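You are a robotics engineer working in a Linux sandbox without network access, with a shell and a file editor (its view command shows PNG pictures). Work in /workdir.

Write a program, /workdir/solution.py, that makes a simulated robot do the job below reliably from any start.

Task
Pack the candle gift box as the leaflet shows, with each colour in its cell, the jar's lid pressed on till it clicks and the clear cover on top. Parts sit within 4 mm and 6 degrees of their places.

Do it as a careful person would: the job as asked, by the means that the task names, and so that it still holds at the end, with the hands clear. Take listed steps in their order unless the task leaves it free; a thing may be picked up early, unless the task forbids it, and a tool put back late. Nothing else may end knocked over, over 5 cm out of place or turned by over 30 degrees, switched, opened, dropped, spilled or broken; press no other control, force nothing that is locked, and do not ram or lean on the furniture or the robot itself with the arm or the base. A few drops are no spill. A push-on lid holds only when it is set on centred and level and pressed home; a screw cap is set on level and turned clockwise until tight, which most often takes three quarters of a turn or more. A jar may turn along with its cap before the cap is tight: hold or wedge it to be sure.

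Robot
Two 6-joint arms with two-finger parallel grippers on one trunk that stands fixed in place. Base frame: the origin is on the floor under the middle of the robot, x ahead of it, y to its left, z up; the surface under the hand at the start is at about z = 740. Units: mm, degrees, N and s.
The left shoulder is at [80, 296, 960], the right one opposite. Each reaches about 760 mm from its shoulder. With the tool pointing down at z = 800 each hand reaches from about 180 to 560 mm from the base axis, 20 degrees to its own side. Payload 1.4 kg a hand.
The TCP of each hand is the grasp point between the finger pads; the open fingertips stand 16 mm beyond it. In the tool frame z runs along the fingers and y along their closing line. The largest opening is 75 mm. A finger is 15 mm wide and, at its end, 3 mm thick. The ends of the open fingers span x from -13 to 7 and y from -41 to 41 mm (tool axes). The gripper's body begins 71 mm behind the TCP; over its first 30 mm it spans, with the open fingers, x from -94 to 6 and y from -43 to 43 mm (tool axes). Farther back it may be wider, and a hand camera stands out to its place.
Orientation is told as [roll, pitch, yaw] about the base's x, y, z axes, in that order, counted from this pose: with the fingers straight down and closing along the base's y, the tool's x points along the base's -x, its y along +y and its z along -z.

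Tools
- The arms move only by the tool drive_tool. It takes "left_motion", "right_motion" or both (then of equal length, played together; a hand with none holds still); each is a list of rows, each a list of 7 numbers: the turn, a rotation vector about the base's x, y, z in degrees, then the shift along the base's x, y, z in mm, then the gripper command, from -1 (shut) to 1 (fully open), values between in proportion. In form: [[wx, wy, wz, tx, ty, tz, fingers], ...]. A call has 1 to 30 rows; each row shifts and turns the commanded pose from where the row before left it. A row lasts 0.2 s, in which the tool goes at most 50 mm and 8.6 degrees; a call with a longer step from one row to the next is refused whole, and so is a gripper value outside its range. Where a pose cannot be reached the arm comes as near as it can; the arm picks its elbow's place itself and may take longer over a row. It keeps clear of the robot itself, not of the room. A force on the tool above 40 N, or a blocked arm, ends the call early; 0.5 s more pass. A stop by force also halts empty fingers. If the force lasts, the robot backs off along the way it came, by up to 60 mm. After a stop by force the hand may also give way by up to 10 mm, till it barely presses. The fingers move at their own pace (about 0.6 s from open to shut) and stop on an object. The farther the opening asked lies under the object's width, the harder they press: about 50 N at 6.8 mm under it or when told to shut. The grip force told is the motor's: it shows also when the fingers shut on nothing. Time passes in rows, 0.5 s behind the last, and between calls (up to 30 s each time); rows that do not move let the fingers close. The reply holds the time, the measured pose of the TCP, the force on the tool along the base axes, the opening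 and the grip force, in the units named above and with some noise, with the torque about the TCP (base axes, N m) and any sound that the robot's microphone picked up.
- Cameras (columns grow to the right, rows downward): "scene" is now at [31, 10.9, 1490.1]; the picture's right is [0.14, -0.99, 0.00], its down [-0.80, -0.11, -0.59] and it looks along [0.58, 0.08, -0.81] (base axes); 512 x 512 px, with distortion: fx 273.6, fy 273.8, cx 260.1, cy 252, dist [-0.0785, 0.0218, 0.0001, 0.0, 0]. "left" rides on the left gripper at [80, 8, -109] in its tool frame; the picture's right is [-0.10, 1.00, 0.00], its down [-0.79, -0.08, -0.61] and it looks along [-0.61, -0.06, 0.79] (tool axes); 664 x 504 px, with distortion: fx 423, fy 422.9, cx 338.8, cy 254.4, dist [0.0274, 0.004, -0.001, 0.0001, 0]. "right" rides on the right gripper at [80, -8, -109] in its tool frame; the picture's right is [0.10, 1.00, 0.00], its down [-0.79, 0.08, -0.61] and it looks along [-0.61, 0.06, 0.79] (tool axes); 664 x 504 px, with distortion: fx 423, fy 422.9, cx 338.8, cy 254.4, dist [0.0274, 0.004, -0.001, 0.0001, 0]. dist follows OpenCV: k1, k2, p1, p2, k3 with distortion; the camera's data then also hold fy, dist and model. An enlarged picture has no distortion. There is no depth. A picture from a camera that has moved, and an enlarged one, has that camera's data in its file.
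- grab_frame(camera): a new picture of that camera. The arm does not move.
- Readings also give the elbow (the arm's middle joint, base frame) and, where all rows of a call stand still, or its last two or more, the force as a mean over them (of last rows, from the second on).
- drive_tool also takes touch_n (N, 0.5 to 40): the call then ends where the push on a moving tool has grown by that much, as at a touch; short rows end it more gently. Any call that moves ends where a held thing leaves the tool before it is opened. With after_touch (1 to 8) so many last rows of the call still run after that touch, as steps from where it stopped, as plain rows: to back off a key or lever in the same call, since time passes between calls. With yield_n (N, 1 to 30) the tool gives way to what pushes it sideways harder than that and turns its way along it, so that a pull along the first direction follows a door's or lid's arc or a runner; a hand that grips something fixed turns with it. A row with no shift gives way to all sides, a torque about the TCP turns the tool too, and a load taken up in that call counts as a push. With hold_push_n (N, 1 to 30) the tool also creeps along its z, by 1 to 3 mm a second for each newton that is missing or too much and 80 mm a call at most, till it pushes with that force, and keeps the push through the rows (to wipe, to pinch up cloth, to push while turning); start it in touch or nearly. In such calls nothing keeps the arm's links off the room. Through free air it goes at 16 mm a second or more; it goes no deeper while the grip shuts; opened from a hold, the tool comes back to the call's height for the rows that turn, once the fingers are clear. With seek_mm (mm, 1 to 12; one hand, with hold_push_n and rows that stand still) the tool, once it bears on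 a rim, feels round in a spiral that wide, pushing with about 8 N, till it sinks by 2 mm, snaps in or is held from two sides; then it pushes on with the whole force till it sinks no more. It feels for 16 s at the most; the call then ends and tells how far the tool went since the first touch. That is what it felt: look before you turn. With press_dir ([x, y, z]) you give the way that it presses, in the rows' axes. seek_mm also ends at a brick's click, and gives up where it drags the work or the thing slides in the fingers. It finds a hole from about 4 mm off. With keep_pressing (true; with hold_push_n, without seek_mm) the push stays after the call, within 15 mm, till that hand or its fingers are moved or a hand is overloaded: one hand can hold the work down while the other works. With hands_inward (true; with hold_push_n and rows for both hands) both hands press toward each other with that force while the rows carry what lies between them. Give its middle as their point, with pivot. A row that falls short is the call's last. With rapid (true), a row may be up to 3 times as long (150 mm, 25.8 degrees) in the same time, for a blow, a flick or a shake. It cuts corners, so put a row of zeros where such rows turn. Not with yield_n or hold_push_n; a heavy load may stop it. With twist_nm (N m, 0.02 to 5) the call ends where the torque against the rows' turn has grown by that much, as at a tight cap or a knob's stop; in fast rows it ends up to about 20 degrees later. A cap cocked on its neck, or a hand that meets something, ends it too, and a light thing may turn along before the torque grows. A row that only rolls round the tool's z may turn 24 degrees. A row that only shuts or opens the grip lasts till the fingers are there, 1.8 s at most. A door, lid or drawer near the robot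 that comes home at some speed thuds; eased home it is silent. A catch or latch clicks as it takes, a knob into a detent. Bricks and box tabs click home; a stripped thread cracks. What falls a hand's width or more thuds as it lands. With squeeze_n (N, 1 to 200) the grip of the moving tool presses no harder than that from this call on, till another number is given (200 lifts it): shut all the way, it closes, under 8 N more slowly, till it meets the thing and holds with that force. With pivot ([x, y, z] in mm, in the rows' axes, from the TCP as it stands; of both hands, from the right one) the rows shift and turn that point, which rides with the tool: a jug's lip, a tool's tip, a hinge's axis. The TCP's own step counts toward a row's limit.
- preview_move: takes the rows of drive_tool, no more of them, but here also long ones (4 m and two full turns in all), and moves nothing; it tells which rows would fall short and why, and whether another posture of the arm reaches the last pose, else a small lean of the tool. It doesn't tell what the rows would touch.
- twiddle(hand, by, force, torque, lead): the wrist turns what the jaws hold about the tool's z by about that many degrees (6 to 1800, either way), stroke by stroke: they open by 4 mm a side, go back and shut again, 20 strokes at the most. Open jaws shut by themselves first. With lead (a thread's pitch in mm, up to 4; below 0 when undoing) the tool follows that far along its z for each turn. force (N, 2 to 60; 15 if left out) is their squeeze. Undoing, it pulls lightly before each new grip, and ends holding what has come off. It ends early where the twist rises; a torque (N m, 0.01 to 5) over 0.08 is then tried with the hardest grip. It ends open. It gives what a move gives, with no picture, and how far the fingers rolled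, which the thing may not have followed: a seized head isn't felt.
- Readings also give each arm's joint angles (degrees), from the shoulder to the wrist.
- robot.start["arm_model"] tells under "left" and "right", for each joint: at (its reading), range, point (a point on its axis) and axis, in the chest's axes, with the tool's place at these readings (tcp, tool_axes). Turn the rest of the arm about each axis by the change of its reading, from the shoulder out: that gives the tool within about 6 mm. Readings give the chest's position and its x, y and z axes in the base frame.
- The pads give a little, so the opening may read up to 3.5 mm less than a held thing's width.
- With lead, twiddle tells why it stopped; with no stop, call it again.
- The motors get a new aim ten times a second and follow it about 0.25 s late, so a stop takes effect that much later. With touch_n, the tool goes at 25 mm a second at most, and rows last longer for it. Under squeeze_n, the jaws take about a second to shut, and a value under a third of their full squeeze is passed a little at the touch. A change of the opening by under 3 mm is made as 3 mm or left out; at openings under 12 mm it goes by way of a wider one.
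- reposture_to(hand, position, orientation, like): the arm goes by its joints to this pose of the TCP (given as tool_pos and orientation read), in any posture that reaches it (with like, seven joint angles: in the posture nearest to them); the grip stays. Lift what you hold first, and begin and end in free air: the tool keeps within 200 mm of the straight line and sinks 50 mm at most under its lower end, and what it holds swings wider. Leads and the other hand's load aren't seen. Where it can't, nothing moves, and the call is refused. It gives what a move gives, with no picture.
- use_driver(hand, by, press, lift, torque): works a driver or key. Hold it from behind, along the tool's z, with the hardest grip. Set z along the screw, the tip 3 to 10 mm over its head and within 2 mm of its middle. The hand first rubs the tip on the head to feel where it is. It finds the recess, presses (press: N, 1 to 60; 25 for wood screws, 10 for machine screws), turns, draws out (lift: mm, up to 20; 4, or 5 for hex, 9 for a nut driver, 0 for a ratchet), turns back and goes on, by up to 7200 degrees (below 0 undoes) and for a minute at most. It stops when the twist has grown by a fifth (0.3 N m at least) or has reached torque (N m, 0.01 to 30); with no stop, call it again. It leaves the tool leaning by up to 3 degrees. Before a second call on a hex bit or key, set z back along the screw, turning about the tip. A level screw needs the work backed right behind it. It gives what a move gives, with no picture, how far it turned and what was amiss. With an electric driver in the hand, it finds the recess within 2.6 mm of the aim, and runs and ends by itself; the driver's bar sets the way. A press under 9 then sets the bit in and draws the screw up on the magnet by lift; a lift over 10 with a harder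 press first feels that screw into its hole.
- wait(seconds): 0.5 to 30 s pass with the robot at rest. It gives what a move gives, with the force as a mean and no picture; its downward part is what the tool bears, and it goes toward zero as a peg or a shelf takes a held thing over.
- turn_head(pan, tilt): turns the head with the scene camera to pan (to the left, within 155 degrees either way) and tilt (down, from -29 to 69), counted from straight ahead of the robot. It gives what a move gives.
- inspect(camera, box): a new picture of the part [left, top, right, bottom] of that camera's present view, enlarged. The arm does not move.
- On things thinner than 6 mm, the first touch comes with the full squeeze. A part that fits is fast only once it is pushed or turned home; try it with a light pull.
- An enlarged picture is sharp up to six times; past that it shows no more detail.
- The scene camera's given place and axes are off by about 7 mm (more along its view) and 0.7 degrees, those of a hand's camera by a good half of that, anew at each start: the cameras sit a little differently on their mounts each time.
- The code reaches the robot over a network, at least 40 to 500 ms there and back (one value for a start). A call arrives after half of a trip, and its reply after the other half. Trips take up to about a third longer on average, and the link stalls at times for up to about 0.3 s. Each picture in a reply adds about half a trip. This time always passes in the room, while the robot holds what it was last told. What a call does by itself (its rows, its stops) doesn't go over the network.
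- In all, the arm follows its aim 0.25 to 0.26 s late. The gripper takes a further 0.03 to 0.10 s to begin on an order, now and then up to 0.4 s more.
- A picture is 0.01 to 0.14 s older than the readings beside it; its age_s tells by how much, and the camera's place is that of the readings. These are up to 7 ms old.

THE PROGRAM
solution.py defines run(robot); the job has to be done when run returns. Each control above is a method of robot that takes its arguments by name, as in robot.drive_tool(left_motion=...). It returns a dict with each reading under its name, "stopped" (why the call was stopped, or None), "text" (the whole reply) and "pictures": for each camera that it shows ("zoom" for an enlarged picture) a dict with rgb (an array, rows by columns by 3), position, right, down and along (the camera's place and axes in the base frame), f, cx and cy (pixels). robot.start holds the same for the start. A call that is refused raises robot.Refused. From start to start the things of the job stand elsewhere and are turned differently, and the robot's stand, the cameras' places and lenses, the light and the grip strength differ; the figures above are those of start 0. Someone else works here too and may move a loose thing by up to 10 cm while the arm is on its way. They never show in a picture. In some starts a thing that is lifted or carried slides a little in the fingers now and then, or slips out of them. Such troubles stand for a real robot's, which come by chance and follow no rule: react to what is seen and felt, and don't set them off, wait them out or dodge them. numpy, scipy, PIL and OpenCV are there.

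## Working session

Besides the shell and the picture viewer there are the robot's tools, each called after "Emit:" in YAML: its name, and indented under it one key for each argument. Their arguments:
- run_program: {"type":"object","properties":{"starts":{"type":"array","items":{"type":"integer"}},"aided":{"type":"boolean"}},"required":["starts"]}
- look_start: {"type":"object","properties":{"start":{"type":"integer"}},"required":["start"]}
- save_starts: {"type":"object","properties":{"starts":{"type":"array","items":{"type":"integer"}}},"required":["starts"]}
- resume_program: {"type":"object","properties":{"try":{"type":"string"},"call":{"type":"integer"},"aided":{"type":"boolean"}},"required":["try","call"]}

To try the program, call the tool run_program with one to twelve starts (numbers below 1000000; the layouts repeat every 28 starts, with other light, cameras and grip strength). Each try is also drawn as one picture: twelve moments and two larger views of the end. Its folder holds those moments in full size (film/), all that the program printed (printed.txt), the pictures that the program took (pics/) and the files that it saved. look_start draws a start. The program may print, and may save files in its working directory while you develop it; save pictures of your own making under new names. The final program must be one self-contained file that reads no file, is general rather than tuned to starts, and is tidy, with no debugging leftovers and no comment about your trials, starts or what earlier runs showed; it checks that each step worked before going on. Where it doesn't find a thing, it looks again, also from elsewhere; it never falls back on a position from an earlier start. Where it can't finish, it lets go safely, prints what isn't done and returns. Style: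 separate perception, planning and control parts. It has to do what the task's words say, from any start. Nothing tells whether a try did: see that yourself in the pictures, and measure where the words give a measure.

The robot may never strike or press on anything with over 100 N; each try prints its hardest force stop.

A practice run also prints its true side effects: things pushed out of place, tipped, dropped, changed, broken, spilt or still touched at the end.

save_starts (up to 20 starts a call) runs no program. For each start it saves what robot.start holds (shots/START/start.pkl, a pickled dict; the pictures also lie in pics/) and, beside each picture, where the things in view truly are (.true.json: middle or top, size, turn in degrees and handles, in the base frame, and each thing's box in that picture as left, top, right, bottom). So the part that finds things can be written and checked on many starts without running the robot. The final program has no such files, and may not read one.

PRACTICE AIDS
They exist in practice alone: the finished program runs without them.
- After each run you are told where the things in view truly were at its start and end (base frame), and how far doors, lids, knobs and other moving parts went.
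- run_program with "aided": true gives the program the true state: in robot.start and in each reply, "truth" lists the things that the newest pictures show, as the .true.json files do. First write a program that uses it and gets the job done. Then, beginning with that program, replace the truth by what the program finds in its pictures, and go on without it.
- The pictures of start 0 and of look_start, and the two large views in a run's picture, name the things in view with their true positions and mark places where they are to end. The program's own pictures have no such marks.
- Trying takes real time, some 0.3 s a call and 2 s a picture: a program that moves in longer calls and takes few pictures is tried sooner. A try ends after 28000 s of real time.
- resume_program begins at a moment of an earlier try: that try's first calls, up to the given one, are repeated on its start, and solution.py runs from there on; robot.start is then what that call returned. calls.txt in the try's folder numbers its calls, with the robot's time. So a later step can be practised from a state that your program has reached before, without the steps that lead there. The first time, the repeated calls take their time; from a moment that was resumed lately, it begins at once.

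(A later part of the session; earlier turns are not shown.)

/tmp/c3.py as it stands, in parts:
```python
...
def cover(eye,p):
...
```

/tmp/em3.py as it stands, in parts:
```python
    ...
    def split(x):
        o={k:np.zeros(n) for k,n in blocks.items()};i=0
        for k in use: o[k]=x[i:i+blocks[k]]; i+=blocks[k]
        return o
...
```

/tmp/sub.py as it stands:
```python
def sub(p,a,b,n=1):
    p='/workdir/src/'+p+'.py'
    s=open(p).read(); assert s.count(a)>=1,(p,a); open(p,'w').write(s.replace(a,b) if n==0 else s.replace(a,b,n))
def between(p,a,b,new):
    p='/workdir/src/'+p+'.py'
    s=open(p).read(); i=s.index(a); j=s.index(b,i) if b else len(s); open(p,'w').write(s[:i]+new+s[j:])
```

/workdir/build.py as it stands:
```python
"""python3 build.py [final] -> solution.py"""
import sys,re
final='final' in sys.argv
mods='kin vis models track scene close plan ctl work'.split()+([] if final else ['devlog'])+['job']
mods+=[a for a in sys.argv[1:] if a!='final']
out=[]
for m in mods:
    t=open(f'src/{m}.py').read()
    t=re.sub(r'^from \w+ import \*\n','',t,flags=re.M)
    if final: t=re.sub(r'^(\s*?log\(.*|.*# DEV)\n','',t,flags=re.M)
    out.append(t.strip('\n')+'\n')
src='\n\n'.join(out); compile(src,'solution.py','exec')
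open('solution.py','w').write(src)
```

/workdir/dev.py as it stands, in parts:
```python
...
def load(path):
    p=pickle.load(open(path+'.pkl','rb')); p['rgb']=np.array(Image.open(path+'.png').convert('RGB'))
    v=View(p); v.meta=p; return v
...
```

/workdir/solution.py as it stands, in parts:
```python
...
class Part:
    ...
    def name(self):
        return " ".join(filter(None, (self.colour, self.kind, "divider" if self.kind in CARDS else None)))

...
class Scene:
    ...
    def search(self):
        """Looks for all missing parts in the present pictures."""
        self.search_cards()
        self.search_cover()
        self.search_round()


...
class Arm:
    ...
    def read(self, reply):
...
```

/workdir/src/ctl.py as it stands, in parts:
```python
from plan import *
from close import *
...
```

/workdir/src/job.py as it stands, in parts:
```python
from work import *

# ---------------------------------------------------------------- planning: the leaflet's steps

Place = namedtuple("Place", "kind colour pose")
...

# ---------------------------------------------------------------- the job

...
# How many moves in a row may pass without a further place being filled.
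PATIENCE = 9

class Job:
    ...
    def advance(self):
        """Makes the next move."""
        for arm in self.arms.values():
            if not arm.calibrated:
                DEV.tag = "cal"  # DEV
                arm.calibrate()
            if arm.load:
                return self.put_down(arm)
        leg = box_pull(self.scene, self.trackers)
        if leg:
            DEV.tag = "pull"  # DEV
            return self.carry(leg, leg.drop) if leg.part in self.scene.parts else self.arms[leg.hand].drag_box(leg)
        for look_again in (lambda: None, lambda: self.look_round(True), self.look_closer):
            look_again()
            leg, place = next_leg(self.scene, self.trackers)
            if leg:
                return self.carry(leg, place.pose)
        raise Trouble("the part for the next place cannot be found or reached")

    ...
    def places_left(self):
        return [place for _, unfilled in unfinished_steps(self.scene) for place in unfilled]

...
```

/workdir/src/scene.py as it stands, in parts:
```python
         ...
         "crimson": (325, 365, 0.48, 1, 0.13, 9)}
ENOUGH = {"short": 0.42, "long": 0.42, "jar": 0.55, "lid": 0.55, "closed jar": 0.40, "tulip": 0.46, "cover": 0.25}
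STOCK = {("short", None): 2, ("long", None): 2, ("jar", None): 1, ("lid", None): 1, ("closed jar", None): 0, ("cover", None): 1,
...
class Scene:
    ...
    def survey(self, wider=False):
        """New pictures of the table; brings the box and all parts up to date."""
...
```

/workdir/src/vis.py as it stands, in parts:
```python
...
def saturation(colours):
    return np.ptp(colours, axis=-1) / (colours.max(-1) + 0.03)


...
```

View /tmp/m76.png

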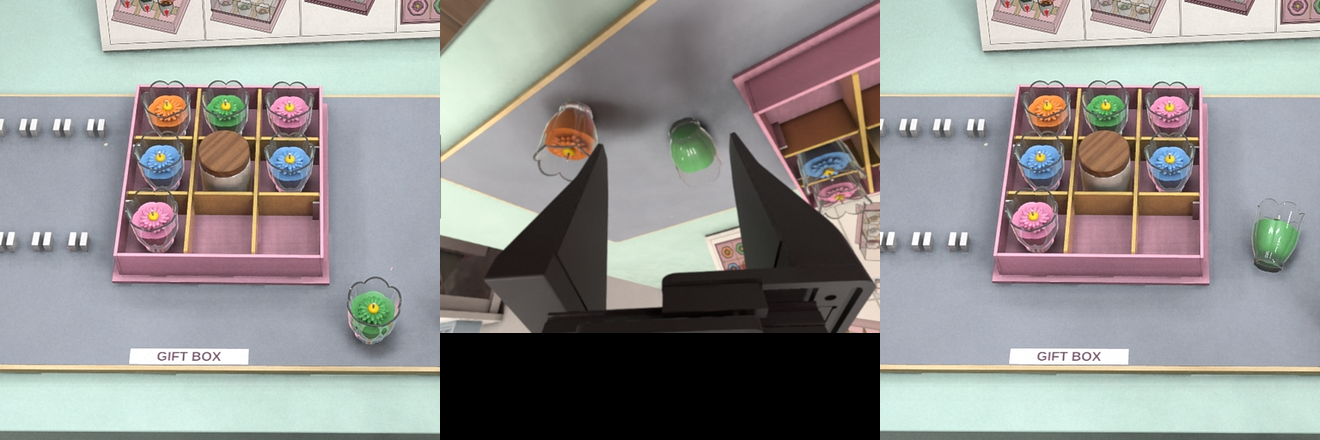

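```bash
cd /workdir; sed -i 's/^PATIENCE = 9$/PATIENCE = 16/' src/job.py; python3 build.py final; cat > /tmp/lint.py <<'E'
import ast,re,collections
src=open('/workdir/solution.py').read(); t=ast.parse(src)
words=collections.Counter(re.findall(r'[A-Za-z_]\w*',src))
for n in ast.walk(t):
    if isinstance(n,(ast.FunctionDef,ast.ClassDef)) and words[n.name]<2 and not n.name.startswith('__'): print('unused def',n.name)
    if isinstance(n,ast.FunctionDef):
        st={x.id for x in ast.walk(n) if isinstance(x,ast.Name) and isinstance(x.ctx,ast.Store)}|{a.arg for a in n.args.args}
        ld={x.id for x in ast.walk(n) if isinstance(x,ast.Name) and isinstance(x.ctx,ast.Load)}
        for v in st-ld-{'_','self'}: print('unused local',n.name,v)
for n in t.body:
    if isinstance(n,ast.Assign):
        for x in ast.walk(n):
            if isinstance(x,ast.Name) and isinstance(x.ctx,ast.Store) and words[x.id]<2: print('unused const',x.id)
    if isinstance(n,(ast.Import,ast.ImportFrom)):
        for a in n.names:
            if words[a.asname or a.name]<2: print('unused import',a.name)
stored={x.attr for x in ast.walk(t) if isinstance(x,ast.Attribute) and isinstance(x.ctx,ast.Store)}
loaded={x.attr for x in ast.walk(t) if isinstance(x,ast.Attribute) and isinstance(x.ctx,ast.Load)}
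print('attrs never read',stored-loaded)
import builtins
defined={x.id for x in ast.walk(t) if isinstance(x,ast.Name) and isinstance(x.ctx,ast.Store)}|{n.name for n in ast.walk(t) if isinstance(n,(ast.FunctionDef,ast.ClassDef))}|{a.arg for a in ast.walk(t) if isinstance(a,ast.arg)}|{(a.asname or a.name) for a in ast.walk(t) if isinstance(a,ast.alias)}|{h.name for h in ast.walk(t) if isinstance(h,ast.ExceptHandler)}|set(dir(builtins))
print('undefined',{x.id for x in ast.walk(t) if isinstance(x,ast.Name)}-defined)
L=src.split('\n'); print(len(L),'lines; >120:',sum(len(l)>120 for l in L),'>130:',sum(len(l)>130 for l in L),'max',max(map(len,L)))
print([l for l in L if re.search(r'DEV|log\(|truth|open\(|pickle|debug',l)])
E
python3 /tmp/lint.py; sed -n 1,74p src/kin.py
```

```text
unused local board_edges eye
unused local leaflet_edges eye
unused def run
attrs never read set()
undefined set()
2514 lines; >120: 67 >130: 14 max 153
[]
import contextlib
import copy
import itertools
import math
from collections import namedtuple

import numpy as np
import cv2
from scipy.spatial.transform import Rotation

# ---------------------------------------------------------------- geometry helpers

HANDS = ("left", "right")
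SIDE = {"left": 1.0, "right": -1.0}
TOOL_DOWN = np.diag([-1.0, 1.0, -1.0])
UP = np.array([0.0, 0.0, 1.0])


def axis_rot(axis, degrees):
    """Rotation matrices about x (0), y (1) or z (2); takes a number or an array."""
    a = np.radians(np.asarray(degrees, float))
    i, j = (axis + 1) % 3, (axis + 2) % 3
    m = np.zeros(a.shape + (3, 3))
    m[..., axis, axis] = 1.0
    m[..., i, i] = m[..., j, j] = np.cos(a)
    m[..., j, i] = np.sin(a)
    m[..., i, j] = -np.sin(a)
    return m


def exp_rot(degrees):
    return cv2.Rodrigues(np.radians(np.asarray(degrees, float)))[0]


def log_rot(m):
    return Rotation.from_matrix(m).as_rotvec(degrees=True)


def turn_onto(a, b):
    """The least rotation that takes one direction to another."""
    axis = np.cross(a, b)
    return exp_rot(unit(axis) * math.degrees(math.atan2(norm(axis), np.dot(a, b))))


def pose(rot=None, pos=(0.0, 0.0, 0.0)):
    t = np.eye(4)
    if rot is not None:
        t[:3, :3] = rot
    t[:3, 3] = pos
    return t


def inv(t):
    return pose(t[:3, :3].T, -t[:3, :3].T @ t[:3, 3])


def apply(t, points):
    return np.asarray(points, float) @ t[:3, :3].T + t[:3, 3]


def shifted(t, by):
    return pose(t[:3, :3], t[:3, 3] + by)


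def nudged(t, six):
    """The pose turned about its own origin and shifted, both in the outer axes."""
    return pose(exp_rot(six[:3]) @ t[:3, :3], t[:3, 3] + six[3:6])


def gap(target, now):
    """Turn (degrees) and shift (mm) that lead from one pose to another."""
    return np.r_[log_rot(target[:3, :3] @ now[:3, :3].T), target[:3, 3] - now[:3, 3]]
```

```bash
cd /workdir; cat src/vis.py src/track.py
```

```text
from kin import *
def log(*a): pass  # DEV

# ---------------------------------------------------------------- perception: pictures and edge fitting

# How an edge shows: the weights of red, green and blue, and for a line half its width in mm.
RED, LIGHT, PINK, CARD, ORANGE, GREEN, BLUE, YELLOW, PALE, COOL, ANY, WIRE, TRIM = range(13)
LOOKS = np.array([[1, 0, 0, 0], [0.33, 0.33, 0.33, 0], [1.5, -1.5, 0, 0], [0, 1.5, -1.5, 0], [1, 0, -1, 0],
                  [-0.7, 1.2, -0.6, 0], [-1.2, 0, 1.2, 0], [0.3, 0.8, -0.9, 0], [0, 1, 0, 0], [0, 0, 1, 0],
                  [0.45, 0.45, 0.45, 0], [0.4, 0.4, 0.4, 1.3], [0, 0.6, 0, 2.6]], np.float32)


class View:
    """One picture with its lens. Camera axes: x right, y down, z along the view."""

    def __init__(self, pic):
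        self.rgb = np.ascontiguousarray(pic["rgb"])
        self.height, self.width = self.rgb.shape[:2]
        self.focal = np.array([pic["f"], pic.get("fy", pic["f"])], float)
        self.centre = np.array([pic["cx"], pic["cy"]], float)
        self.dist = np.array(pic.get("dist", np.zeros(5)), float)
        u, _, vt = np.linalg.svd(np.array([pic["right"], pic["down"], pic["along"]], float).T)
        self.told = pose(u @ vt, pic["position"])
        self.camera = self.told
        self.name = ""  # DEV
        self.blocked = np.zeros((self.height, self.width), bool)
        self.soft = cv2.GaussianBlur(self.rgb.astype(np.float32) / 255, (0, 0), 0.7)

    def project(self, points):
        xy = points[..., :2] / np.maximum(points[..., 2:], 1.0)
        r2 = np.minimum((xy ** 2).sum(-1, keepdims=True), 2.5)
        k1, k2, p1, p2, _ = self.dist
        cross = 2 * xy[..., :1] * xy[..., 1:]
        bent = xy * (1 + k1 * r2 + k2 * r2 ** 2) + cross * [p1, p2] + (r2 + 2 * xy ** 2) * [p2, p1]
        return bent * self.focal + self.centre

    def rays(self, pixels):
        pixels = np.asarray(pixels, float)
        points = np.concatenate([(pixels - self.centre) / self.focal, np.ones(pixels.shape[:-1] + (1,))], -1)
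        for _ in range(6):
            points[..., :2] += (pixels - self.project(points)) / self.focal
        return points

    def pixels_of(self, points):
        return self.project(apply(inv(self.camera), points))

    def on_level(self, pixels, z):
        """The points at the height z that these pixels show."""
        rays = self.rays(pixels) @ self.camera[:3, :3].T
        return self.camera[:3, 3] + rays * (z - self.camera[2, 3]) / np.minimum(rays[..., 2:], -1e-3)

    def scale_at(self, z):
        """Pixels per millimetre at the height z, in the middle of the picture."""
        return self.focal[0] / norm(self.on_level(np.array([self.width, self.height]) / 2, z) - self.camera[:3, 3])

    def inside(self, pixels, margin=3):
        return ((pixels >= margin) & (pixels <= [self.width - 1 - margin, self.height - 1 - margin])).all(-1)

    def free(self, pixels, margin=3):
        ok = self.inside(pixels, margin)
        at = np.rint(pixels[ok]).astype(int)
        ok[ok] = ~self.blocked[at[:, 1], at[:, 0]]
        return ok


def take_picture(robot, camera, box=None):
    if box is None:
        return View(robot.grab_frame(camera=camera)["pictures"][camera])
    return View(robot.inspect(camera=camera, box=[int(v) for v in box])["pictures"]["zoom"])


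def sample(image, pixels):
    shape = pixels.shape[:-1]
    if not pixels.size:
        return np.zeros(shape + image.shape[2:], np.float32)
    flat = pixels.reshape(shape[0], -1, 2).astype(np.float32)
    return cv2.remap(image, flat, None, cv2.INTER_LINEAR, borderMode=cv2.BORDER_REPLICATE).reshape(shape + image.shape[2:])


def saturation(colours):
    return np.ptp(colours, axis=-1) / (colours.max(-1) + 0.03)


class Edges:
    """Points on a model's edges: place, direction, the side on which a channel is higher, that channel."""

    def __init__(self, rows=None):
        self.rows = np.zeros((0, 10)) if rows is None else rows

    def add(self, points, along, high, kind):
        points = np.reshape(points, (-1, 3))
        parts = [np.broadcast_to(np.asarray(v, float), points.shape) for v in (points, along, high)]
        self.rows = np.vstack([self.rows, np.hstack(parts + [np.full((len(points), 1), kind)])])
        return self

    def line(self, a, b, high, kind, step=4.0):
        a, b = np.asarray(a, float), np.asarray(b, float)
        n = max(1, int(norm(b - a) / step))
        return self.add(a + np.outer((np.arange(n) + 0.5) / n, b - a), unit(b - a), high, kind)

    def ring(self, radius, z, high, kind, keep=None, step=2.5):
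        """A level circle; high counts outward and upward, and keep(outward directions) picks its points."""
        angles = np.linspace(0, 2 * math.pi, max(12, int(2 * math.pi * radius / step)), endpoint=False)
        out = np.stack([np.cos(angles), np.sin(angles), 0 * angles], 1)
        out = out if keep is None else out[keep(out)]
        return self.add(out * radius + UP * z, out[:, [1, 0, 2]] * [-1, 1, 0], out * high[0] + UP * high[1], kind)

    def outline(self, eye, profile, kind, sense=1, step=2.5):
        """The outline of a convex round body (radius, z from the foot up); sense 1: the channel is higher inside."""
        profile = np.asarray(profile, float)
        faces = [(0.0, -1.0)] + [unit([b[1] - a[1], a[0] - b[0]]) for a, b in zip(profile, profile[1:])] + [(0.0, 1.0)]
        for (radius, z), below, above in zip(profile, faces, faces[1:]):
            def facing(out, face):
                return (out @ eye - radius) * face[0] + (eye[2] - z) * face[1]
            self.ring(radius, z, -sense * unit(np.add(below, above)), kind,
                      lambda out: facing(out, below) * facing(out, above) < 0, step)
        for a, b, face in zip(profile, profile[1:], faces[1:]):
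            cosine = (a[0] - face[1] * (eye[2] - a[1]) / face[0]) / max(norm(eye[:2]), 1e-6)
            for side in (1, -1) if abs(cosine) < 1 else ():
                out = axis_rot(2, math.degrees(math.atan2(eye[1], eye[0]) + side * math.acos(cosine)))[:, 0]
                self.line(out * a[0] + UP * a[1], out * b[0] + UP * b[1], -sense * (out * face[0] + UP * face[1]), kind, step)
        return self

    def ball(self, eye, centre, radius, kind, count=20):
        toward = unit(eye - centre)
        first = unit(np.cross(toward, [0.3, 0.5, 0.8]))
        angles = np.linspace(0, 2 * math.pi, count, endpoint=False)[:, None]
        out = np.cos(angles) * first + np.sin(angles) * np.cross(toward, first)
        return self.add(centre + radius * out, np.cross(toward, out), -out, kind)

    def without_hidden(self, eye, blocks, into=np.eye(4)):
        """Drops the points behind any block (low corner, high corner); `into` leads to the blocks' frame."""
        if not len(blocks) or not len(self.rows):
            return self
        blocks, eye = np.asarray(blocks, float), apply(into, eye)
        ray = apply(into, self.rows[:, :3])[:, None] - eye
        ray = np.where(np.abs(ray) < 1e-9, 1e-9, ray)
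        a, b = (blocks[:, 0] + 0.02 - eye) / ray, (blocks[:, 1] - 0.02 - eye) / ray
        enter, leave = np.minimum(a, b).max(-1), np.maximum(a, b).min(-1)
        return Edges(self.rows[~((enter < leave) & (enter < 1) & (leave > 0)).any(1)])


class Sight:
    """A model in one picture: model(eye) gives its visible edges, place(x) its pose in the camera's axes."""

    def __init__(self, view, model, place, sigma=1.0, leeway=0.6):
        self.view, self.model, self.place, self.sigma, self.leeway = view, model, place, sigma, leeway

    def lay_out(self, x):
        t = self.place(x)
        rows = self.model(inv(t)[:3, 3]).rows
        points = apply(t, rows[:, :3])
        pixels = self.view.project(points)
        along = self.view.project(points + 0.2 * rows[:, 3:6] @ t[:3, :3].T) - pixels
        high = self.view.project(points + 0.2 * rows[:, 6:9] @ t[:3, :3].T) - pixels
        along /= np.maximum(np.linalg.norm(along, axis=1, keepdims=True), 1e-9)
        across = along[:, ::-1] * [1, -1]
        across *= np.where((across * high).sum(1) < 0, -1.0, 1.0)[:, None]
        keep = (points[:, 2] > 20) & self.view.free(pixels)
        self.scale = self.view.focal[0] / points[keep, 2]
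        self.seen = keep.mean() if len(keep) else 0.0
        return rows[keep], pixels[keep], along[keep], across[keep]

    def response(self, kinds, pixels, along, across, offsets):
        """How much the picture looks like each edge at these offsets across it."""
        grid = (pixels[:, None, None] + offsets[:, None, None] * across[:, None, None]
                + np.arange(-2, 3)[:, None] * along[:, None, None])
        profile = sample(self.view.soft, grid).mean(2)
        looks = LOOKS[kinds]
        step = (profile[:, 2:] - profile[:, :-2]) * looks[:, None, :3]
        result = np.where((kinds == ANY)[:, None], np.linalg.norm(step, axis=2), step.sum(2))
        for kind in (WIRE, TRIM):
            line = kinds == kind
            if line.any():
                aside = (np.maximum(LOOKS[kind, 3] * self.scale, 1.8)[:, None] * across)[line, None, None]
                one, two = ((sample(self.view.soft, grid[line] + s * aside).mean(2) - profile[line]) * LOOKS[kind, :3]
                            for s in (1, -1))
                depth = np.minimum(one, two).max(2)
                if kind == WIRE:
                    depth = np.sqrt(np.maximum((one * two).sum(2), 0)) * np.exp(-(saturation(profile[line]) / 0.4) ** 2)
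                result[line] = depth[:, 1:-1]
        return result

    def match(self, x, reach, floor=0.012):
        """Looks across each edge for the nearest clear step of the right sense."""
        rows, pixels, along, across = self.lay_out(x)
        self.tried = len(rows)
        offsets = np.arange(-reach - 1.5, reach + 1.6, 0.5)
        slope = self.response(rows[:, 9].astype(int), pixels, along, across, offsets)
        left, mid, right = slope[:, :-2], slope[:, 1:-1], slope[:, 2:]
        peak = (mid >= left) & (mid > right) & (mid > floor)
        merit = peak * np.sqrt(np.maximum(mid, 0)) * np.exp(-0.7 * (offsets[2:-2] / reach) ** 2)
        i, j = np.arange(len(rows)), merit.argmax(1) if len(rows) else np.zeros(0, int)
        shift = offsets[2:-2][j] + 0.25 * (left - right)[i, j] / np.minimum((left - 2 * mid + right)[i, j], -1e-9)
        found = pixels + np.clip(shift, -reach - 1, reach + 1)[:, None] * across
        good = (merit[i, j] > 0) & self.view.free(found)
        self.points, self.found, self.across = rows[good, :3], found[good], across[good]
        self.weight = np.minimum(mid[i, j][good] / (3 * floor), 1.0)

    def residual(self, x):
        return ((self.view.project(apply(self.place(x), self.points)) - self.found) * self.across).sum(1)


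class Fit:
    """The unknowns, what the pictures tell of them, and how many edge points (and what share) agree."""

    def __init__(self, x, info, prior, score, tried):
        self.x, self.info, self.score, self.tried = x, info, score, tried
        self.cov = np.linalg.inv(info + prior)
        self.surprise = float(x @ prior @ x)
        self.share = score / max(tried, 1)


def fit_edges(sights, start, spread, reaches=(8, 4, 2.5, 2)):
    """Moves the unknowns x till the models' edges lie on the pictures'; spread is the prior's."""
    x = np.array(start, float)
    spread = np.asarray(spread, float)
    prior = np.diag(spread ** -2.0) if spread.ndim == 1 else np.linalg.inv(spread)

    def residual(at):
        return np.concatenate([s.residual(at) for s in sights])

    for reach in reaches:
        for s in sights:
            s.match(x, reach)
        strength = np.concatenate([s.weight for s in sights])
        base = np.concatenate([s.weight / s.sigma ** 2 for s in sights])
        r = residual(x)
        slope = np.stack([(residual(x + 0.01 * e) - r) / 0.01 for e in np.eye(len(x))], 1)
        for scale in (0.6, 0.35, 0.25, 0.25):
            w = base / (1 + (r / (scale * reach)) ** 2) ** 2
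            info = slope.T @ (slope * w[:, None])
            step = -np.linalg.solve(info + prior, slope.T @ (w * r) + prior @ x)
            x, r = x + step, r + slope @ step
    leeway = np.concatenate([np.full(len(s.weight), s.leeway) for s in sights])
    return Fit(x, info, prior, float((strength * np.exp(-0.5 * (r / leeway) ** 2)).sum()), sum(s.tried for s in sights))


def best_shifts(sight, x, reach, count=4, turns=(0.0,)):
    """Turns of the camera (rotation vectors) that bring the model's outline onto the picture's."""
    view = sight.view
    rows, pixels, _, across = sight.lay_out(x)
    rows, pixels, across = (v[rows[:, 9] < ANY] for v in (rows, pixels, across))
    if len(rows) < 8:
        return []
    stride = max(1, int(reach / 20))
    steps = np.arange(-reach, reach + 1, stride)
    pad = int(reach + 60)
    slopes = {}
    for kind in np.unique(rows[:, 9]).astype(int):
        soft = cv2.GaussianBlur(view.soft @ LOOKS[kind, :3], (0, 0), 0.8 * stride)
        g = np.dstack([cv2.Sobel(soft, cv2.CV_32F, 1, 0), cv2.Sobel(soft, cv2.CV_32F, 0, 1)]) / 8
        g /= np.linalg.norm(g, axis=2, keepdims=True) + 0.02 / stride
        g[view.blocked] = 0
        slopes[kind] = np.pad(g, ((pad, pad), (pad, pad), (0, 0)))
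    middle = pixels.mean(0)
    found = []
    for turn in turns:
        spin = axis_rot(2, turn)[:2, :2]
        at = np.rint((pixels - middle) @ spin.T + middle).astype(int) + pad + steps[0]
        total = np.zeros((len(steps), len(steps)), np.float32)
        span = len(steps) * stride
        for (u, v), n, kind in list(zip(at, (across @ spin.T).astype(np.float32), rows[:, 9]))[::1 + len(rows) // 250]:
            patch = slopes[int(kind)][max(v, 0):v + span:stride, max(u, 0):u + span:stride]
            if patch.shape[:2] == total.shape:
                total += np.maximum(patch @ n, 0) ** 3
        for v, u in zip(*np.nonzero(total >= cv2.dilate(total, np.ones((5, 5))))):
            found.append((total[v, u], turn, steps[u], steps[v]))
    result = []
    for _, turn, du, dv in sorted(found, reverse=True)[:count]:
        before, after = (unit(r) for r in view.rays([middle, middle + [du, dv]]))
        result.append(log_rot(exp_rot(np.degrees(np.cross(before, after))) @ exp_rot(before * turn)))
    return result
from models import *

# ---------------------------------------------------------------- perception: where a hand truly is


def camera_mount(hand):
    s = SIDE[hand]
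    axes = np.array([[-0.0975 * s, -0.787, -0.6092], [0.9952, -0.077 * s, -0.0597 * s], [0.0, -0.6121, 0.7908]])
    u, _, vt = np.linalg.svd(axes)
    return pose(u @ vt, (80.0, 7.8 * s, -109.2))


class HandTracker:
    """Kalman filter for what separates a hand's true pose from its readings.

    State: joint offsets, a shift of the whole arm, the camera's error on its mount, and the
    joints' momentary slack, which is forgotten as the arm moves on.
    """

    OFFSETS, SHIFT, MOUNT, SLACK = slice(0, 6), slice(6, 9), slice(9, 15), slice(15, 21)
    SLACK_SPREAD = np.array([0.1, 0.15, 0.15, 0.2, 0.15, 0.15])

    def __init__(self, hand):
        self.hand = hand
        self.nominal = camera_mount(hand)
        self.x = np.zeros(21)
        spread = np.r_[1.1, 1.3, 1.0, 4.0, 3.0, 2.5, 13.0, 13.0, 8.0, 0.4, 0.4, 0.4, 3.5, 2.5, 4.5, self.SLACK_SPREAD]
        # The offsets turn the hand much but shift it little in the middle of its work.
        usual = inverse(hand, pose(tool_rot(0), (400.0, 220.0 * SIDE[hand], 850.0)))[0]
        link = np.eye(21)
        link[self.SHIFT, self.OFFSETS] = -(forward(hand, usual + np.eye(6))[:, :3, 3] - forward(hand, usual)[:3, 3]).T
        self.cov = link @ np.diag(spread ** 2) @ link.T

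    def tool(self, q, x=None):
        x = self.x if x is None else x
        t = forward(self.hand, np.asarray(q) + x[self.OFFSETS] + x[self.SLACK])
        t[..., :3, 3] += x[self.SHIFT]
        return t

    def chain(self, q):
        t, points = arm_chain(self.hand, np.asarray(q) + self.x[self.OFFSETS] + self.x[self.SLACK])
        t[..., :3, 3] += self.x[self.SHIFT]
        return t, points + self.x[self.SHIFT]

    def mount(self, x=None):
        return nudged(self.nominal, (self.x if x is None else x)[self.MOUNT])

    def camera(self, q, x=None):
        return self.tool(q, x) @ self.mount(x)

    def solve(self, tools):
        """The readings at which the hand truly has these poses, and the room left to the limits."""
        tools = np.array(tools, float)
        tools[..., :3, 3] -= self.x[self.SHIFT]
        q, stretch = inverse(self.hand, tools)
        q = q - self.x[self.OFFSETS] - self.x[self.SLACK]
        return q, np.minimum(stretch, joint_room(q))

    def moved(self, degrees):
        keep = math.exp(-degrees / 25.0)
        self.x[self.SLACK] *= keep
        self.cov[self.SLACK] *= keep
        self.cov[:, self.SLACK] *= keep
        self.cov[self.SLACK, self.SLACK] += np.diag(self.SLACK_SPREAD ** 2 * (1 - keep ** 2))

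    def linearised(self, locate):
        """The pose locate(state), its slope over the state, and its covariance."""
        now = locate(self.x)
        slope = np.stack([gap(locate(self.x + 0.01 * e), now) / 0.01 for e in np.eye(len(self.x))], 1)
        return now, slope, slope @ self.cov @ slope.T + np.diag([1e-4] * 3 + [1e-3] * 3)

    def absorb(self, slope, spread, fit):
        inverse_spread = np.linalg.inv(spread)
        gain = self.cov @ slope.T @ inverse_spread
        self.x = self.x + gain @ fit.x
        self.cov = self.cov - gain @ (spread - np.linalg.inv(inverse_spread + fit.info)) @ gain.T
        self.cov = (self.cov + self.cov.T) / 2

    def learn_mount(self, view, opening):
        """Finds the camera's place on the hand from the outline of the open fingers."""
        now, slope, spread = self.linearised(self.mount)
        sight = Sight(view, lambda eye: finger_edges(opening), lambda x: inv(nudged(now, x)), 1.5)
        starts = [np.r_[0, 0, 0, now[:3, :3] @ np.cross(np.radians(w), [0, 0, -150])]
                  for w in best_shifts(sight, np.zeros(6), 30, 3)]
        fits = [fit_edges([sight], x, spread, (16, 10, 6, 3, 2, 2)) for x in starts]
        fit = max(fits, key=lambda f: f.score, default=None)
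        if fit is None or fit.share < 0.6:
            return False
        self.absorb(slope, spread, fit)
        return True

    def block_hand(self, view, opening):
        to_camera = inv(self.mount())
        rail = np.array([[x, y, z] for x in (-20, 8) for y in (-75, 75) for z in (-58, -90)], float)
        block_out(view, [apply(to_camera, s) for s in finger_solids(opening) + [rail]])

    def block_arm(self, view, q, opening):
        """Marks what the arm hides in a picture of the head camera."""
        tool, joints = self.chain(q)
        ball = np.vstack([axis_rot(2, np.arange(0, 360, 45))[:, :, 0] * r + UP * z for r, z in ((0.7, -0.7), (1, 0), (0.7, 0.7))])
        body = np.array([[x, y, z] for x in (-94, 6) for y in (-48, 48) for z in (-56, -125)], float)
        rail = np.array([[x, y, z] for x in (-90, 6) for y in (-opening / 2 - 30, opening / 2 + 30) for z in (-56, -80)], float)
        lens = apply(self.mount(), (0, 0, -10))
        pieces = finger_solids(opening) + [body, rail, lens + 20 * ball, np.vstack([lens + 8 * ball, (-20, 0, -140) + 8 * ball])]
        wrist = np.vstack([apply(tool, (-44, 0, -110)), joints[::-1]])
        links = [np.vstack([a + 52 * ball, b + 52 * ball]) for a, b in zip(wrist, wrist[1:4])]
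        block_out(view, [apply(inv(view.camera), s) for s in [apply(tool, piece) for piece in pieces] + links], 3)

    def learn_pose(self, view, q, things):
        """Corrects the state from known things (model, pose) in a picture taken at the readings q."""
        now, slope, spread = self.linearised(lambda x: self.camera(q, x))
        sights = [Sight(view, model, lambda x, t=t: inv(nudged(now, x)) @ t, 1.6) for model, t in things]
        lever = np.hstack([np.cross(np.eye(3), 200 * now[:3, 2]).T * math.pi / 180, np.eye(3)])
        blur = math.sqrt(np.trace(lever @ spread @ lever.T)) * view.focal[0] / 200
        fit = fit_edges(sights, np.zeros(6), spread, (6, 4, 2.5, 2, 2))
        if blur > 4 or fit.share < 0.5:
            turns = (-6, -3, 0, 3, 6) if blur > 15 else (0,)
            starts = best_shifts(sights[0], np.zeros(6), int(np.clip(2.5 * blur, 20, 130)), 8 if blur > 15 else 3, turns)
            reaches = (20, 12, 8, 5, 3, 2, 2) if blur > 15 else (12, 8, 5, 3, 2, 2)
            fits = [fit_edges(sights, np.r_[-now[:3, :3] @ w, 0, 0, 0], spread, reaches) for w in starts]
            fit = max(fits + [fit], key=lambda f: f.score - f.surprise)
        needed = ((250, 0.38), (35, 0.55)) if blur > 15 else ((150, 0.27), (35, 0.35))
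        good = fit.surprise < 60 and any(fit.score > score and fit.share > share for score, share in needed)
        log("   learn", view.name, good, "blur %.1f score %.0f share %.2f surprise %.1f" % (blur, fit.score, fit.share, fit.surprise), fit.x)
        if good:
            self.absorb(slope, spread, fit)
        view.camera = self.camera(q)
        return good
```

```bash
cd /workdir; grep -n "grey" src/*.py | grep -v "^src/p[0-9]" | cut -c1-150; python3 - <<'E'
import pickle,glob,numpy as np
np.set_printoptions(precision=2,suppress=True,linewidth=200)
G={}
for d in sorted(glob.glob('runs/0[23]*_start*')):
    fs=sorted(glob.glob(d+'/v*survey.pkl'))
    if not fs: continue
    s=pickle.load(open(fs[0],'rb'))['scene']
    if s and 'balance' in s: G[d.split('start')[1]]=np.array([.6,.62,.65])/s['balance']
g=np.array(list(G.values())); sat=np.ptp(g,axis=1)/(g.max(1)+.03)
print(len(g),'sat',np.sort(sat)[-10:],'bright',np.sort(g.mean(1))[[0,1,2,-3,-2,-1]])
print([(k,G[k]) for k in np.array(list(G))[np.argsort(-sat)[:4]]])
E
which black yapf autopep8 ruff 2>/dev/null; df -h /workdir | tail -1
```

```text
src/scene.py:148:        self.grey = np.median(colours[saturation(colours) < 0.2], 0)
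src/scene.py:149:        self.balance = (np.array([0.60, 0.62, 0.65]) / self.grey).astype(np.float32)
src/scene.py:154:        grey = view.soft.mean(2)
src/scene.py:155:        dark = cv2.GaussianBlur(np.minimum(cv2.morphologyEx(grey, cv2.MORPH_BLACKHAT, np.ones((7, 7))), 0.12), (0, 0), 1.5)
79 sat [0.09 0.09 0.1  0.1  0.1  0.1  0.1  0.12 0.12 0.14] bright [0.46 0.48 0.49 0.71 0.71 0.72]
[(np.str_('55'), array([0.52, 0.54, 0.61])), (np.str_('59'), array([0.63, 0.66, 0.72])), (np.str_('45'), array([0.56, 0.59, 0.64])), (np.str_('39'), array([0.5 , 0.53, 0.57]))]
/dev/vda        252G   16G   66G  20% /
```

```bash
cd /workdir; cp -r src /tmp/src_032; cat > /tmp/e2.py <<'E'
import sys; sys.path.insert(0,'/tmp')
from sub import *
sub('scene','''        self.grey = np.median(colours[saturation(colours) < 0.2], 0)
        self.balance = (np.array([0.60, 0.62, 0.65]) / self.grey).astype(np.float32)
''','''        mat = colours[saturation(colours) < np.median(saturation(colours)) + 0.11]
        self.balance = (MAT_COLOUR / np.median(mat, 0)).astype(np.float32)
''')
sub('scene','''ENOUGH = {''','''MAT_COLOUR = np.array([0.60, 0.62, 0.65])
# The share of its edges that has to show for a part to count as found.
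ENOUGH = {''')
sub('job','''            look_again()
            leg, place''','''            look_again()
            if not self.places_left():
                return None
            leg, place''')
t=open('/workdir/src/job.py').read()
i=t.index('# ---------------------------------------------------------------- the job')
open('/workdir/src/steps.py','w').write(t[:i].replace('from work import *','from plan import *').rstrip('\n')+'\n')
open('/workdir/src/job.py','w').write('from work import *\nfrom steps import *\n\n'+t[i:])
k=open('/workdir/src/kin.py').read()
open('/workdir/src/kin.py','w').write('''"""Packs the candle gift box as its leaflet shows: dividers, jar, lid, tulips by colour, clear cover.

Perception fits edge models of the box, the leaflet and the parts to the pictures (Scene, Load), and
learns from the box where each hand truly is (HandTracker). Planning chooses the next open place, the
hand, the grasp and a free way (next_leg, Planner, route). Control drives the soft joints (Arm) and
carries out one pick and place (Worker). Job surveys the table after every move, and goes on from what
it sees, until all parts are measured in their places.

Units are mm, degrees and N; a pose is a 4 by 4 matrix in the base frame unless another is named.
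"""
'''+k)
b=open('/workdir/build.py').read().replace("close plan ctl","close plan steps ctl"); open('/workdir/build.py','w').write(b)
E
python3 /tmp/e2.py; for m in kin vis models track scene close plan steps ctl work job; do awk -v m=$m 'length>120 && $0!~/^ *log\(/ {print m":"NR":"$0}' src/$m.py; done
```

```text
vis:77:    return cv2.remap(image, flat, None, cv2.INTER_LINEAR, borderMode=cv2.BORDER_REPLICATE).reshape(shape + image.shape[2:])
vis:121:                self.line(out * a[0] + UP * a[1], out * b[0] + UP * b[1], -sense * (out * face[0] + UP * face[1]), kind, step)
models:16:         "lid": (23.0, 23.0, 16.0), "closed jar": (23.0, 23.0, 58.0), "tulip": (22.0, 22.0, 54.0), "cover": (94.0, 100.0, 72.0)}
models:140:    return Edges(np.vstack([lid_edges(eye).rows, lid_edges(eye, ANY).rows])).ring(21.8, 15.9, (1, 0), ANY, lambda out: out @ eye > 30)
models:209:        return {"jar": jar_edges, "lid": lid_edges, "closed jar": closed_jar_edges, "cover": cover_edges}[self.kind](eye)
models:244:    tip = [[6.5, 0, 15.8], [-4.5, 0, 15.8], [6.5, 3, 15.8], [-4.5, 3, 15.8], [6.5, 0, -13.5], [6.5, 8, -13.5], [-32, 0, -13.5]]
models:245:    root = [[6.5, 0, -13.5], [6.5, 8, -13.5], [-32, 0, -13.5], [6.5, 25, -52], [6.5, 25, -70], [6.5, 0, -70], [-60, 0, -43]]
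track:100:        ball = np.vstack([axis_rot(2, np.arange(0, 360, 45))[:, :, 0] * r + UP * z for r, z in ((0.7, -0.7), (1, 0), (0.7, 0.7))])
track:102:        rail = np.array([[x, y, z] for x in (-90, 6) for y in (-opening / 2 - 30, opening / 2 + 30) for z in (-56, -80)], float)
track:104:        pieces = finger_solids(opening) + [body, rail, lens + 20 * ball, np.vstack([lens + 8 * ball, (-20, 0, -140) + 8 * ball])]
track:118:            starts = best_shifts(sights[0], np.zeros(6), int(np.clip(2.5 * blur, 20, 130)), 8 if blur > 15 else 3, turns)
scene:6:TINTS = {"orange": (12, 42, 0.50, 1, 0.3, 9), "green": (80, 145, 0.27, 1, 0.13, 9), "blue": (190, 228, 0.25, 1, 0.13, 9),
scene:7:         "pink": (318, 358, 0.27, 0.5, 0.25, 9), "purple": (240, 305, 0.11, 1, 0.13, 9), "wood": (12, 36, 0.26, 0.6, 0.15, 0.72),
scene:12:STOCK = {("short", None): 2, ("long", None): 2, ("jar", None): 1, ("lid", None): 1, ("closed jar", None): 0, ("cover", None): 1,
scene:157:        dark = cv2.GaussianBlur(np.minimum(cv2.morphologyEx(grey, cv2.MORPH_BLACKHAT, np.ones((7, 7))), 0.12), (0, 0), 1.5)
scene:168:        guesses = [self.board @ pose(axis_rot(1, -LEAFLET_SLOPE), (215, y, TABLE_Z + 2 - BOARD_Z)) for y in (-135, -25, 85)]
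scene:190:        likeness = np.percentile((colours / colours.mean(2, keepdims=True)) @ np.array(list(INKS.values())).T, 75, axis=1)
scene:240:        eye, ray = apply(inv(self.leaflet), view.camera[:3, 3]), (inv(self.leaflet) @ view.camera)[:3, :3] @ view.rays(pixel)
scene:246:        return [p.screen(self.box) for p in self.parts if p is not skip and p.kind != "cover" and self.in_box(p.middle, 60)]
scene:253:                blocks = [b for b in blocks if not (np.abs(apply(inv(self.box), place[:3, 3]) - np.mean(b, 0))[:2] < 12).all()
scene:255:            into, in_cell = inv(self.box) @ place, part.kind == "tulip" and self.in_box(place[:3, 3]) and tilt_of(place) < 45
scene:272:        """What speaks against the part being at this pose: a ribbon that does not show, or no ground under a round part."""
scene:293:            result = max(((merit - self.misfit(part, view, place), place, fit) for merit, place, fit in results), key=lambda r: r[0])
scene:316:            leaning = [pose(exp_rot(np.cross(UP, out) * tilt), mark) @ pose(None, -UP * height) for tilt in (7, 15, 23, 30)]
scene:322:            trials.append((lambda: self.lying_starts(part, view, lying), [5, 5, 8, 5, 5, 2.5 if abs(depth) < 40 else 0.5]))
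scene:326:        starts = [pose(axis_rot(2, heading) @ axis_rot(1, LYING_TILT), mark) @ pose(None, -UP * 24) for heading in range(0, 360, 30)]
scene:327:        ranked = fit_part(part, view, starts, [2, 2, 20, 8, 8, 2], lambda _: lambda eye: wax_edges(eye, part.colour), (7, 4, 2.5))
scene:331:        return self.stock[kind, colour] - sum((p.kind, p.colour) == (kind, colour) for p in self.parts + [self.lifted] if p)
scene:358:        """Whether the part is out of sight: under the cover, under the lid or, as a seated divider, between the tulips."""
scene:361:        lidded = part.kind == "jar" and any(p.kind == "lid" and norm((p.pose - part.pose)[:2, 3]) < 12 for p in self.parts)
scene:366:        return any(cv2.pointPolygonTest(cv2.convexHull(view.pixels_of(apply(p.pose, p.corners() * [0.8, 0.8, 0.75])).astype(np.float32)),
scene:367:                                        (float(pixel[0]), float(pixel[1])), False) > 0 for p in self.parts if p.kind in ROUND)
scene:371:        for kind, colour, tint in [("jar", None, "purple")] + [("tulip", c, c) for c in WAX] + [("lid", None, "wood"), ("closed jar", None, "wood")]:
scene:390:        return all(norm(part.middle - other.middle) > 24 for other in self.parts if other.kind in ROUND and other is not part)
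scene:395:            for place in [self.board @ pose(None, at) for at in RACK[kind]] + [self.box @ at for at in card_places(kind)]:
scene:422:                if self.missing("cover") and self.measure(cover, [(starts, [2.5, 2.5, 4, 6, 6, 3])]) and self.confirm(cover):
scene:430:            home = min((self.box @ at for at in card_places(part.kind)), key=lambda place: norm((place - part.pose)[:2, 3]))
close:5:# The ways in which a part may have slid between the fingers: a turn about their closing line, and shifts along the pads.
close:84:        sights = [Sight(close, held_lid_edges if part.kind == "lid" else model, lambda x: to_camera @ held(x), 2.5, leeway)]
close:87:        steady = {"short": (0.3, 1, 0.3, 1.2, 0.3, 1), "long": (0.3, 1, 0.3, 1.2, 0.3, 1), "cover": (1, 1.5, 2, 2, 0.7, 2)}
close:94:            slid = max((fit_edges(sights, np.r_[0, turn, 0, x, 0, z, np.zeros(6)], spread, (14, 8, 5, 3, *last)) for turn, x, z in slides),
plan:85:    rows = [[*point, 7] for point in shell_points((-92, -46, -100), (4, 46, -70), 24) if point[2] > -80 or point[0] % 96 == 4]
plan:146:         "closed jar": Grip(20, 45.6, 40, 55, 70, 46, 0.11), "tulip": Grip(17, 42, 35, 53, 68, 46, 0.08), "cover": Grip(13, 19.2, 200, 33, 74, 66, 0.06)}
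plan:151:                for x in np.linspace(np.interp(z, [-28, -15, -3, 6, FINGER_TIP], [-45, -33, -20.6, -13.6, -4.5]), FINGER_FRONT, 9)])
plan:171:    offsets = (-64, -48, -14, 0, 14, 48, 64) if part.kind == "short" else range(-60, 61, 15) if part.kind == "long" else (0,)
plan:173:    variants = [(top_grasp(lean, (offset, 0, top), depth), per_mm * abs(offset) + lean ** 2 / (100 if part.kind == "lid" else 250))
plan:177:        variants = [(pose(rot, UP * height - rot @ (0, 0, 9)), (38 - height) / 2) for rot in rots for height in (38, 28)]
plan:208:            cost = 30 * np.exp(-np.maximum(room, 0) / 8) + 0.02 * np.abs(q[..., 5]) + 0.05 * np.abs(q[..., 4] - 90) + 0.5 * sideways
plan:209:            cost = cost + self.extra[:, None] + NEVER * ((room < self.least_room + 2) | (tools[..., 2, 2] > -0.45) | (sideways > 20))
plan:230:            total = self.costs(hand, start @ spin, rough)[:, :, None] + self.costs(hand, end @ spin, rough)[:, None] + pairing
plan:249:        options = [(cost, place @ turn) for place in places for cost, turn in zip(self.costs(hand, place)[0], turns_of(self.part))]
plan:258:            places = [pose(axis_rot(2, yaw), (x, y, 0)) for x in (-30, 20) for y in (-300, -250, 325) for yaw in range(0, 180, 30)]
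steps:20:        steps += [[Place("jar", None, centre)], [Place("lid", None, pose(box[:3, :3], [*jar[:2, 3], centre[2, 3] + LID_SEAT]))]]
steps:45:    steps = [(step, [place for place in step if not any(seated(part, place) for part in scene.parts)]) for step in steps]
steps:55:        in_the_way = [part for part in loose if part.kind == place.kind and norm(part.middle[:2] - place.pose[:2, 3]) < 44]
steps:69:    """If the far divider's place is out of reach: a leg that draws the box nearer by its wall, or first clears its way."""
ctl:45:        return np.concatenate([weight[..., None], np.ones_like(weight)[..., None] * np.eye(6), band[..., None] * np.eye(6)], -1)
ctl:133:            self.read(self.robot.reposture_to(hand=self.hand, position=self.command[:3, 3].tolist(), orientation=angles.tolist(),
ctl:144:        length = np.r_[0, np.cumsum(np.max([np.linalg.norm(steps[:, 3:], axis=1), 4.5 * np.linalg.norm(steps[:, :3], axis=1),
work:27:        path, lack = route(self.tracker, self.q, q, hand_hull(self.opening, skin), obstacles or obstacles_in(self.scene))
work:91:                      key=lambda wide: min(clearance(leg.pick, finger_hull(wide), others)[0], (wide - grip.width) / 2)), 200)
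work:189:        """Takes the tool to the target, aiming up to `most` beyond it along `way` if it lags; tells how far it stays short."""
work:241:        stage = Planner(self.scene, {self.hand: self.tracker}, self.load.part).put_down(self.hand, self.load.held, stages)
work:265:        height, tolerance = (19, (1, 1, 0.5, 2, 0.7, 3)) if self.load.part.kind in CARDS else (9, (1.5, 1.5, 4, 3, 3, 3))
work:316:        end = max((1, -1), key=lambda end: min(self.tracker.solve(self.tool_for(z, stage(end, tilt, -3)))[1] for z in (dip, dip + 11)))
work:361:        hull, obstacles = hand_hull(self.opening, apply(self.load.held, skin_of(self.load.part))), obstacles_in(self.scene)
work:364:                way = np.array([pose(tool_rot(0, lean), spot[:3, 3] + UP * height) for height in np.arange(180, 0, -3.0)])
```

```bash
cd /workdir; cat /tmp/sub.py; ls src | tr '\n' ' '; grep -n "^mods" build.py; head -12 src/kin.py; head -14 src/job.py; grep -n "MAT_COLOUR" src/*.py; grep -n -A3 "look_again()" src/job.py
```

```text
def sub(p,a,b,n=1):
    p='/workdir/src/'+p+'.py'
    s=open(p).read(); assert s.count(a)>=1,(p,a); open(p,'w').write(s.replace(a,b) if n==0 else s.replace(a,b,n))
def between(p,a,b,new):
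    p='/workdir/src/'+p+'.py'
    s=open(p).read(); i=s.index(a); j=s.index(b,i) if b else len(s); open(p,'w').write(s[:i]+new+s[j:])
close.py ctl.py devlog.py job.py kin.py models.py p2.py p3.py p4.py p5.py p6.py p7.py p8.py p9.py plan.py probelib.py scene.py steps.py track.py vis.py work.py 4:mods='kin vis models track scene close plan steps ctl work'.split()+([] if final else ['devlog'])+['job']
5:mods+=[a for a in sys.argv[1:] if a!='final']
"""Packs the candle gift box as its leaflet shows: dividers, jar, lid, tulips by colour, clear cover.

Perception fits edge models of the box, the leaflet and the parts to the pictures (Scene, Load), and
learns from the box where each hand truly is (HandTracker). Planning chooses the next open place, the
hand, the grasp and a free way (next_leg, Planner, route). Control drives the soft joints (Arm) and
carries out one pick and place (Worker). Job surveys the table after every move, and goes on from what
it sees, until all parts are measured in their places.

Units are mm, degrees and N; a pose is a 4 by 4 matrix in the base frame unless another is named.
"""
import contextlib
import copy
from work import *
from steps import *

# ---------------------------------------------------------------- the job

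HEAD_POSES = [(0, 55), (0, 49), (10, 58), (-10, 58)]
# How many moves in a row may pass without a further place being filled.
PATIENCE = 16


class Job:
    def __init__(self, robot):
        self.robot, self.scene = robot, Scene(robot)
        self.arms = {hand: Worker(robot, hand, self.scene) for hand in HANDS}
src/scene.py:9:MAT_COLOUR = np.array([0.60, 0.62, 0.65])
src/scene.py:151:        self.balance = (MAT_COLOUR / np.median(mat, 0)).astype(np.float32)
100:            look_again()
101-            if not self.places_left():
102-                return None
103-            leg, place = next_leg(self.scene, self.trackers)
```

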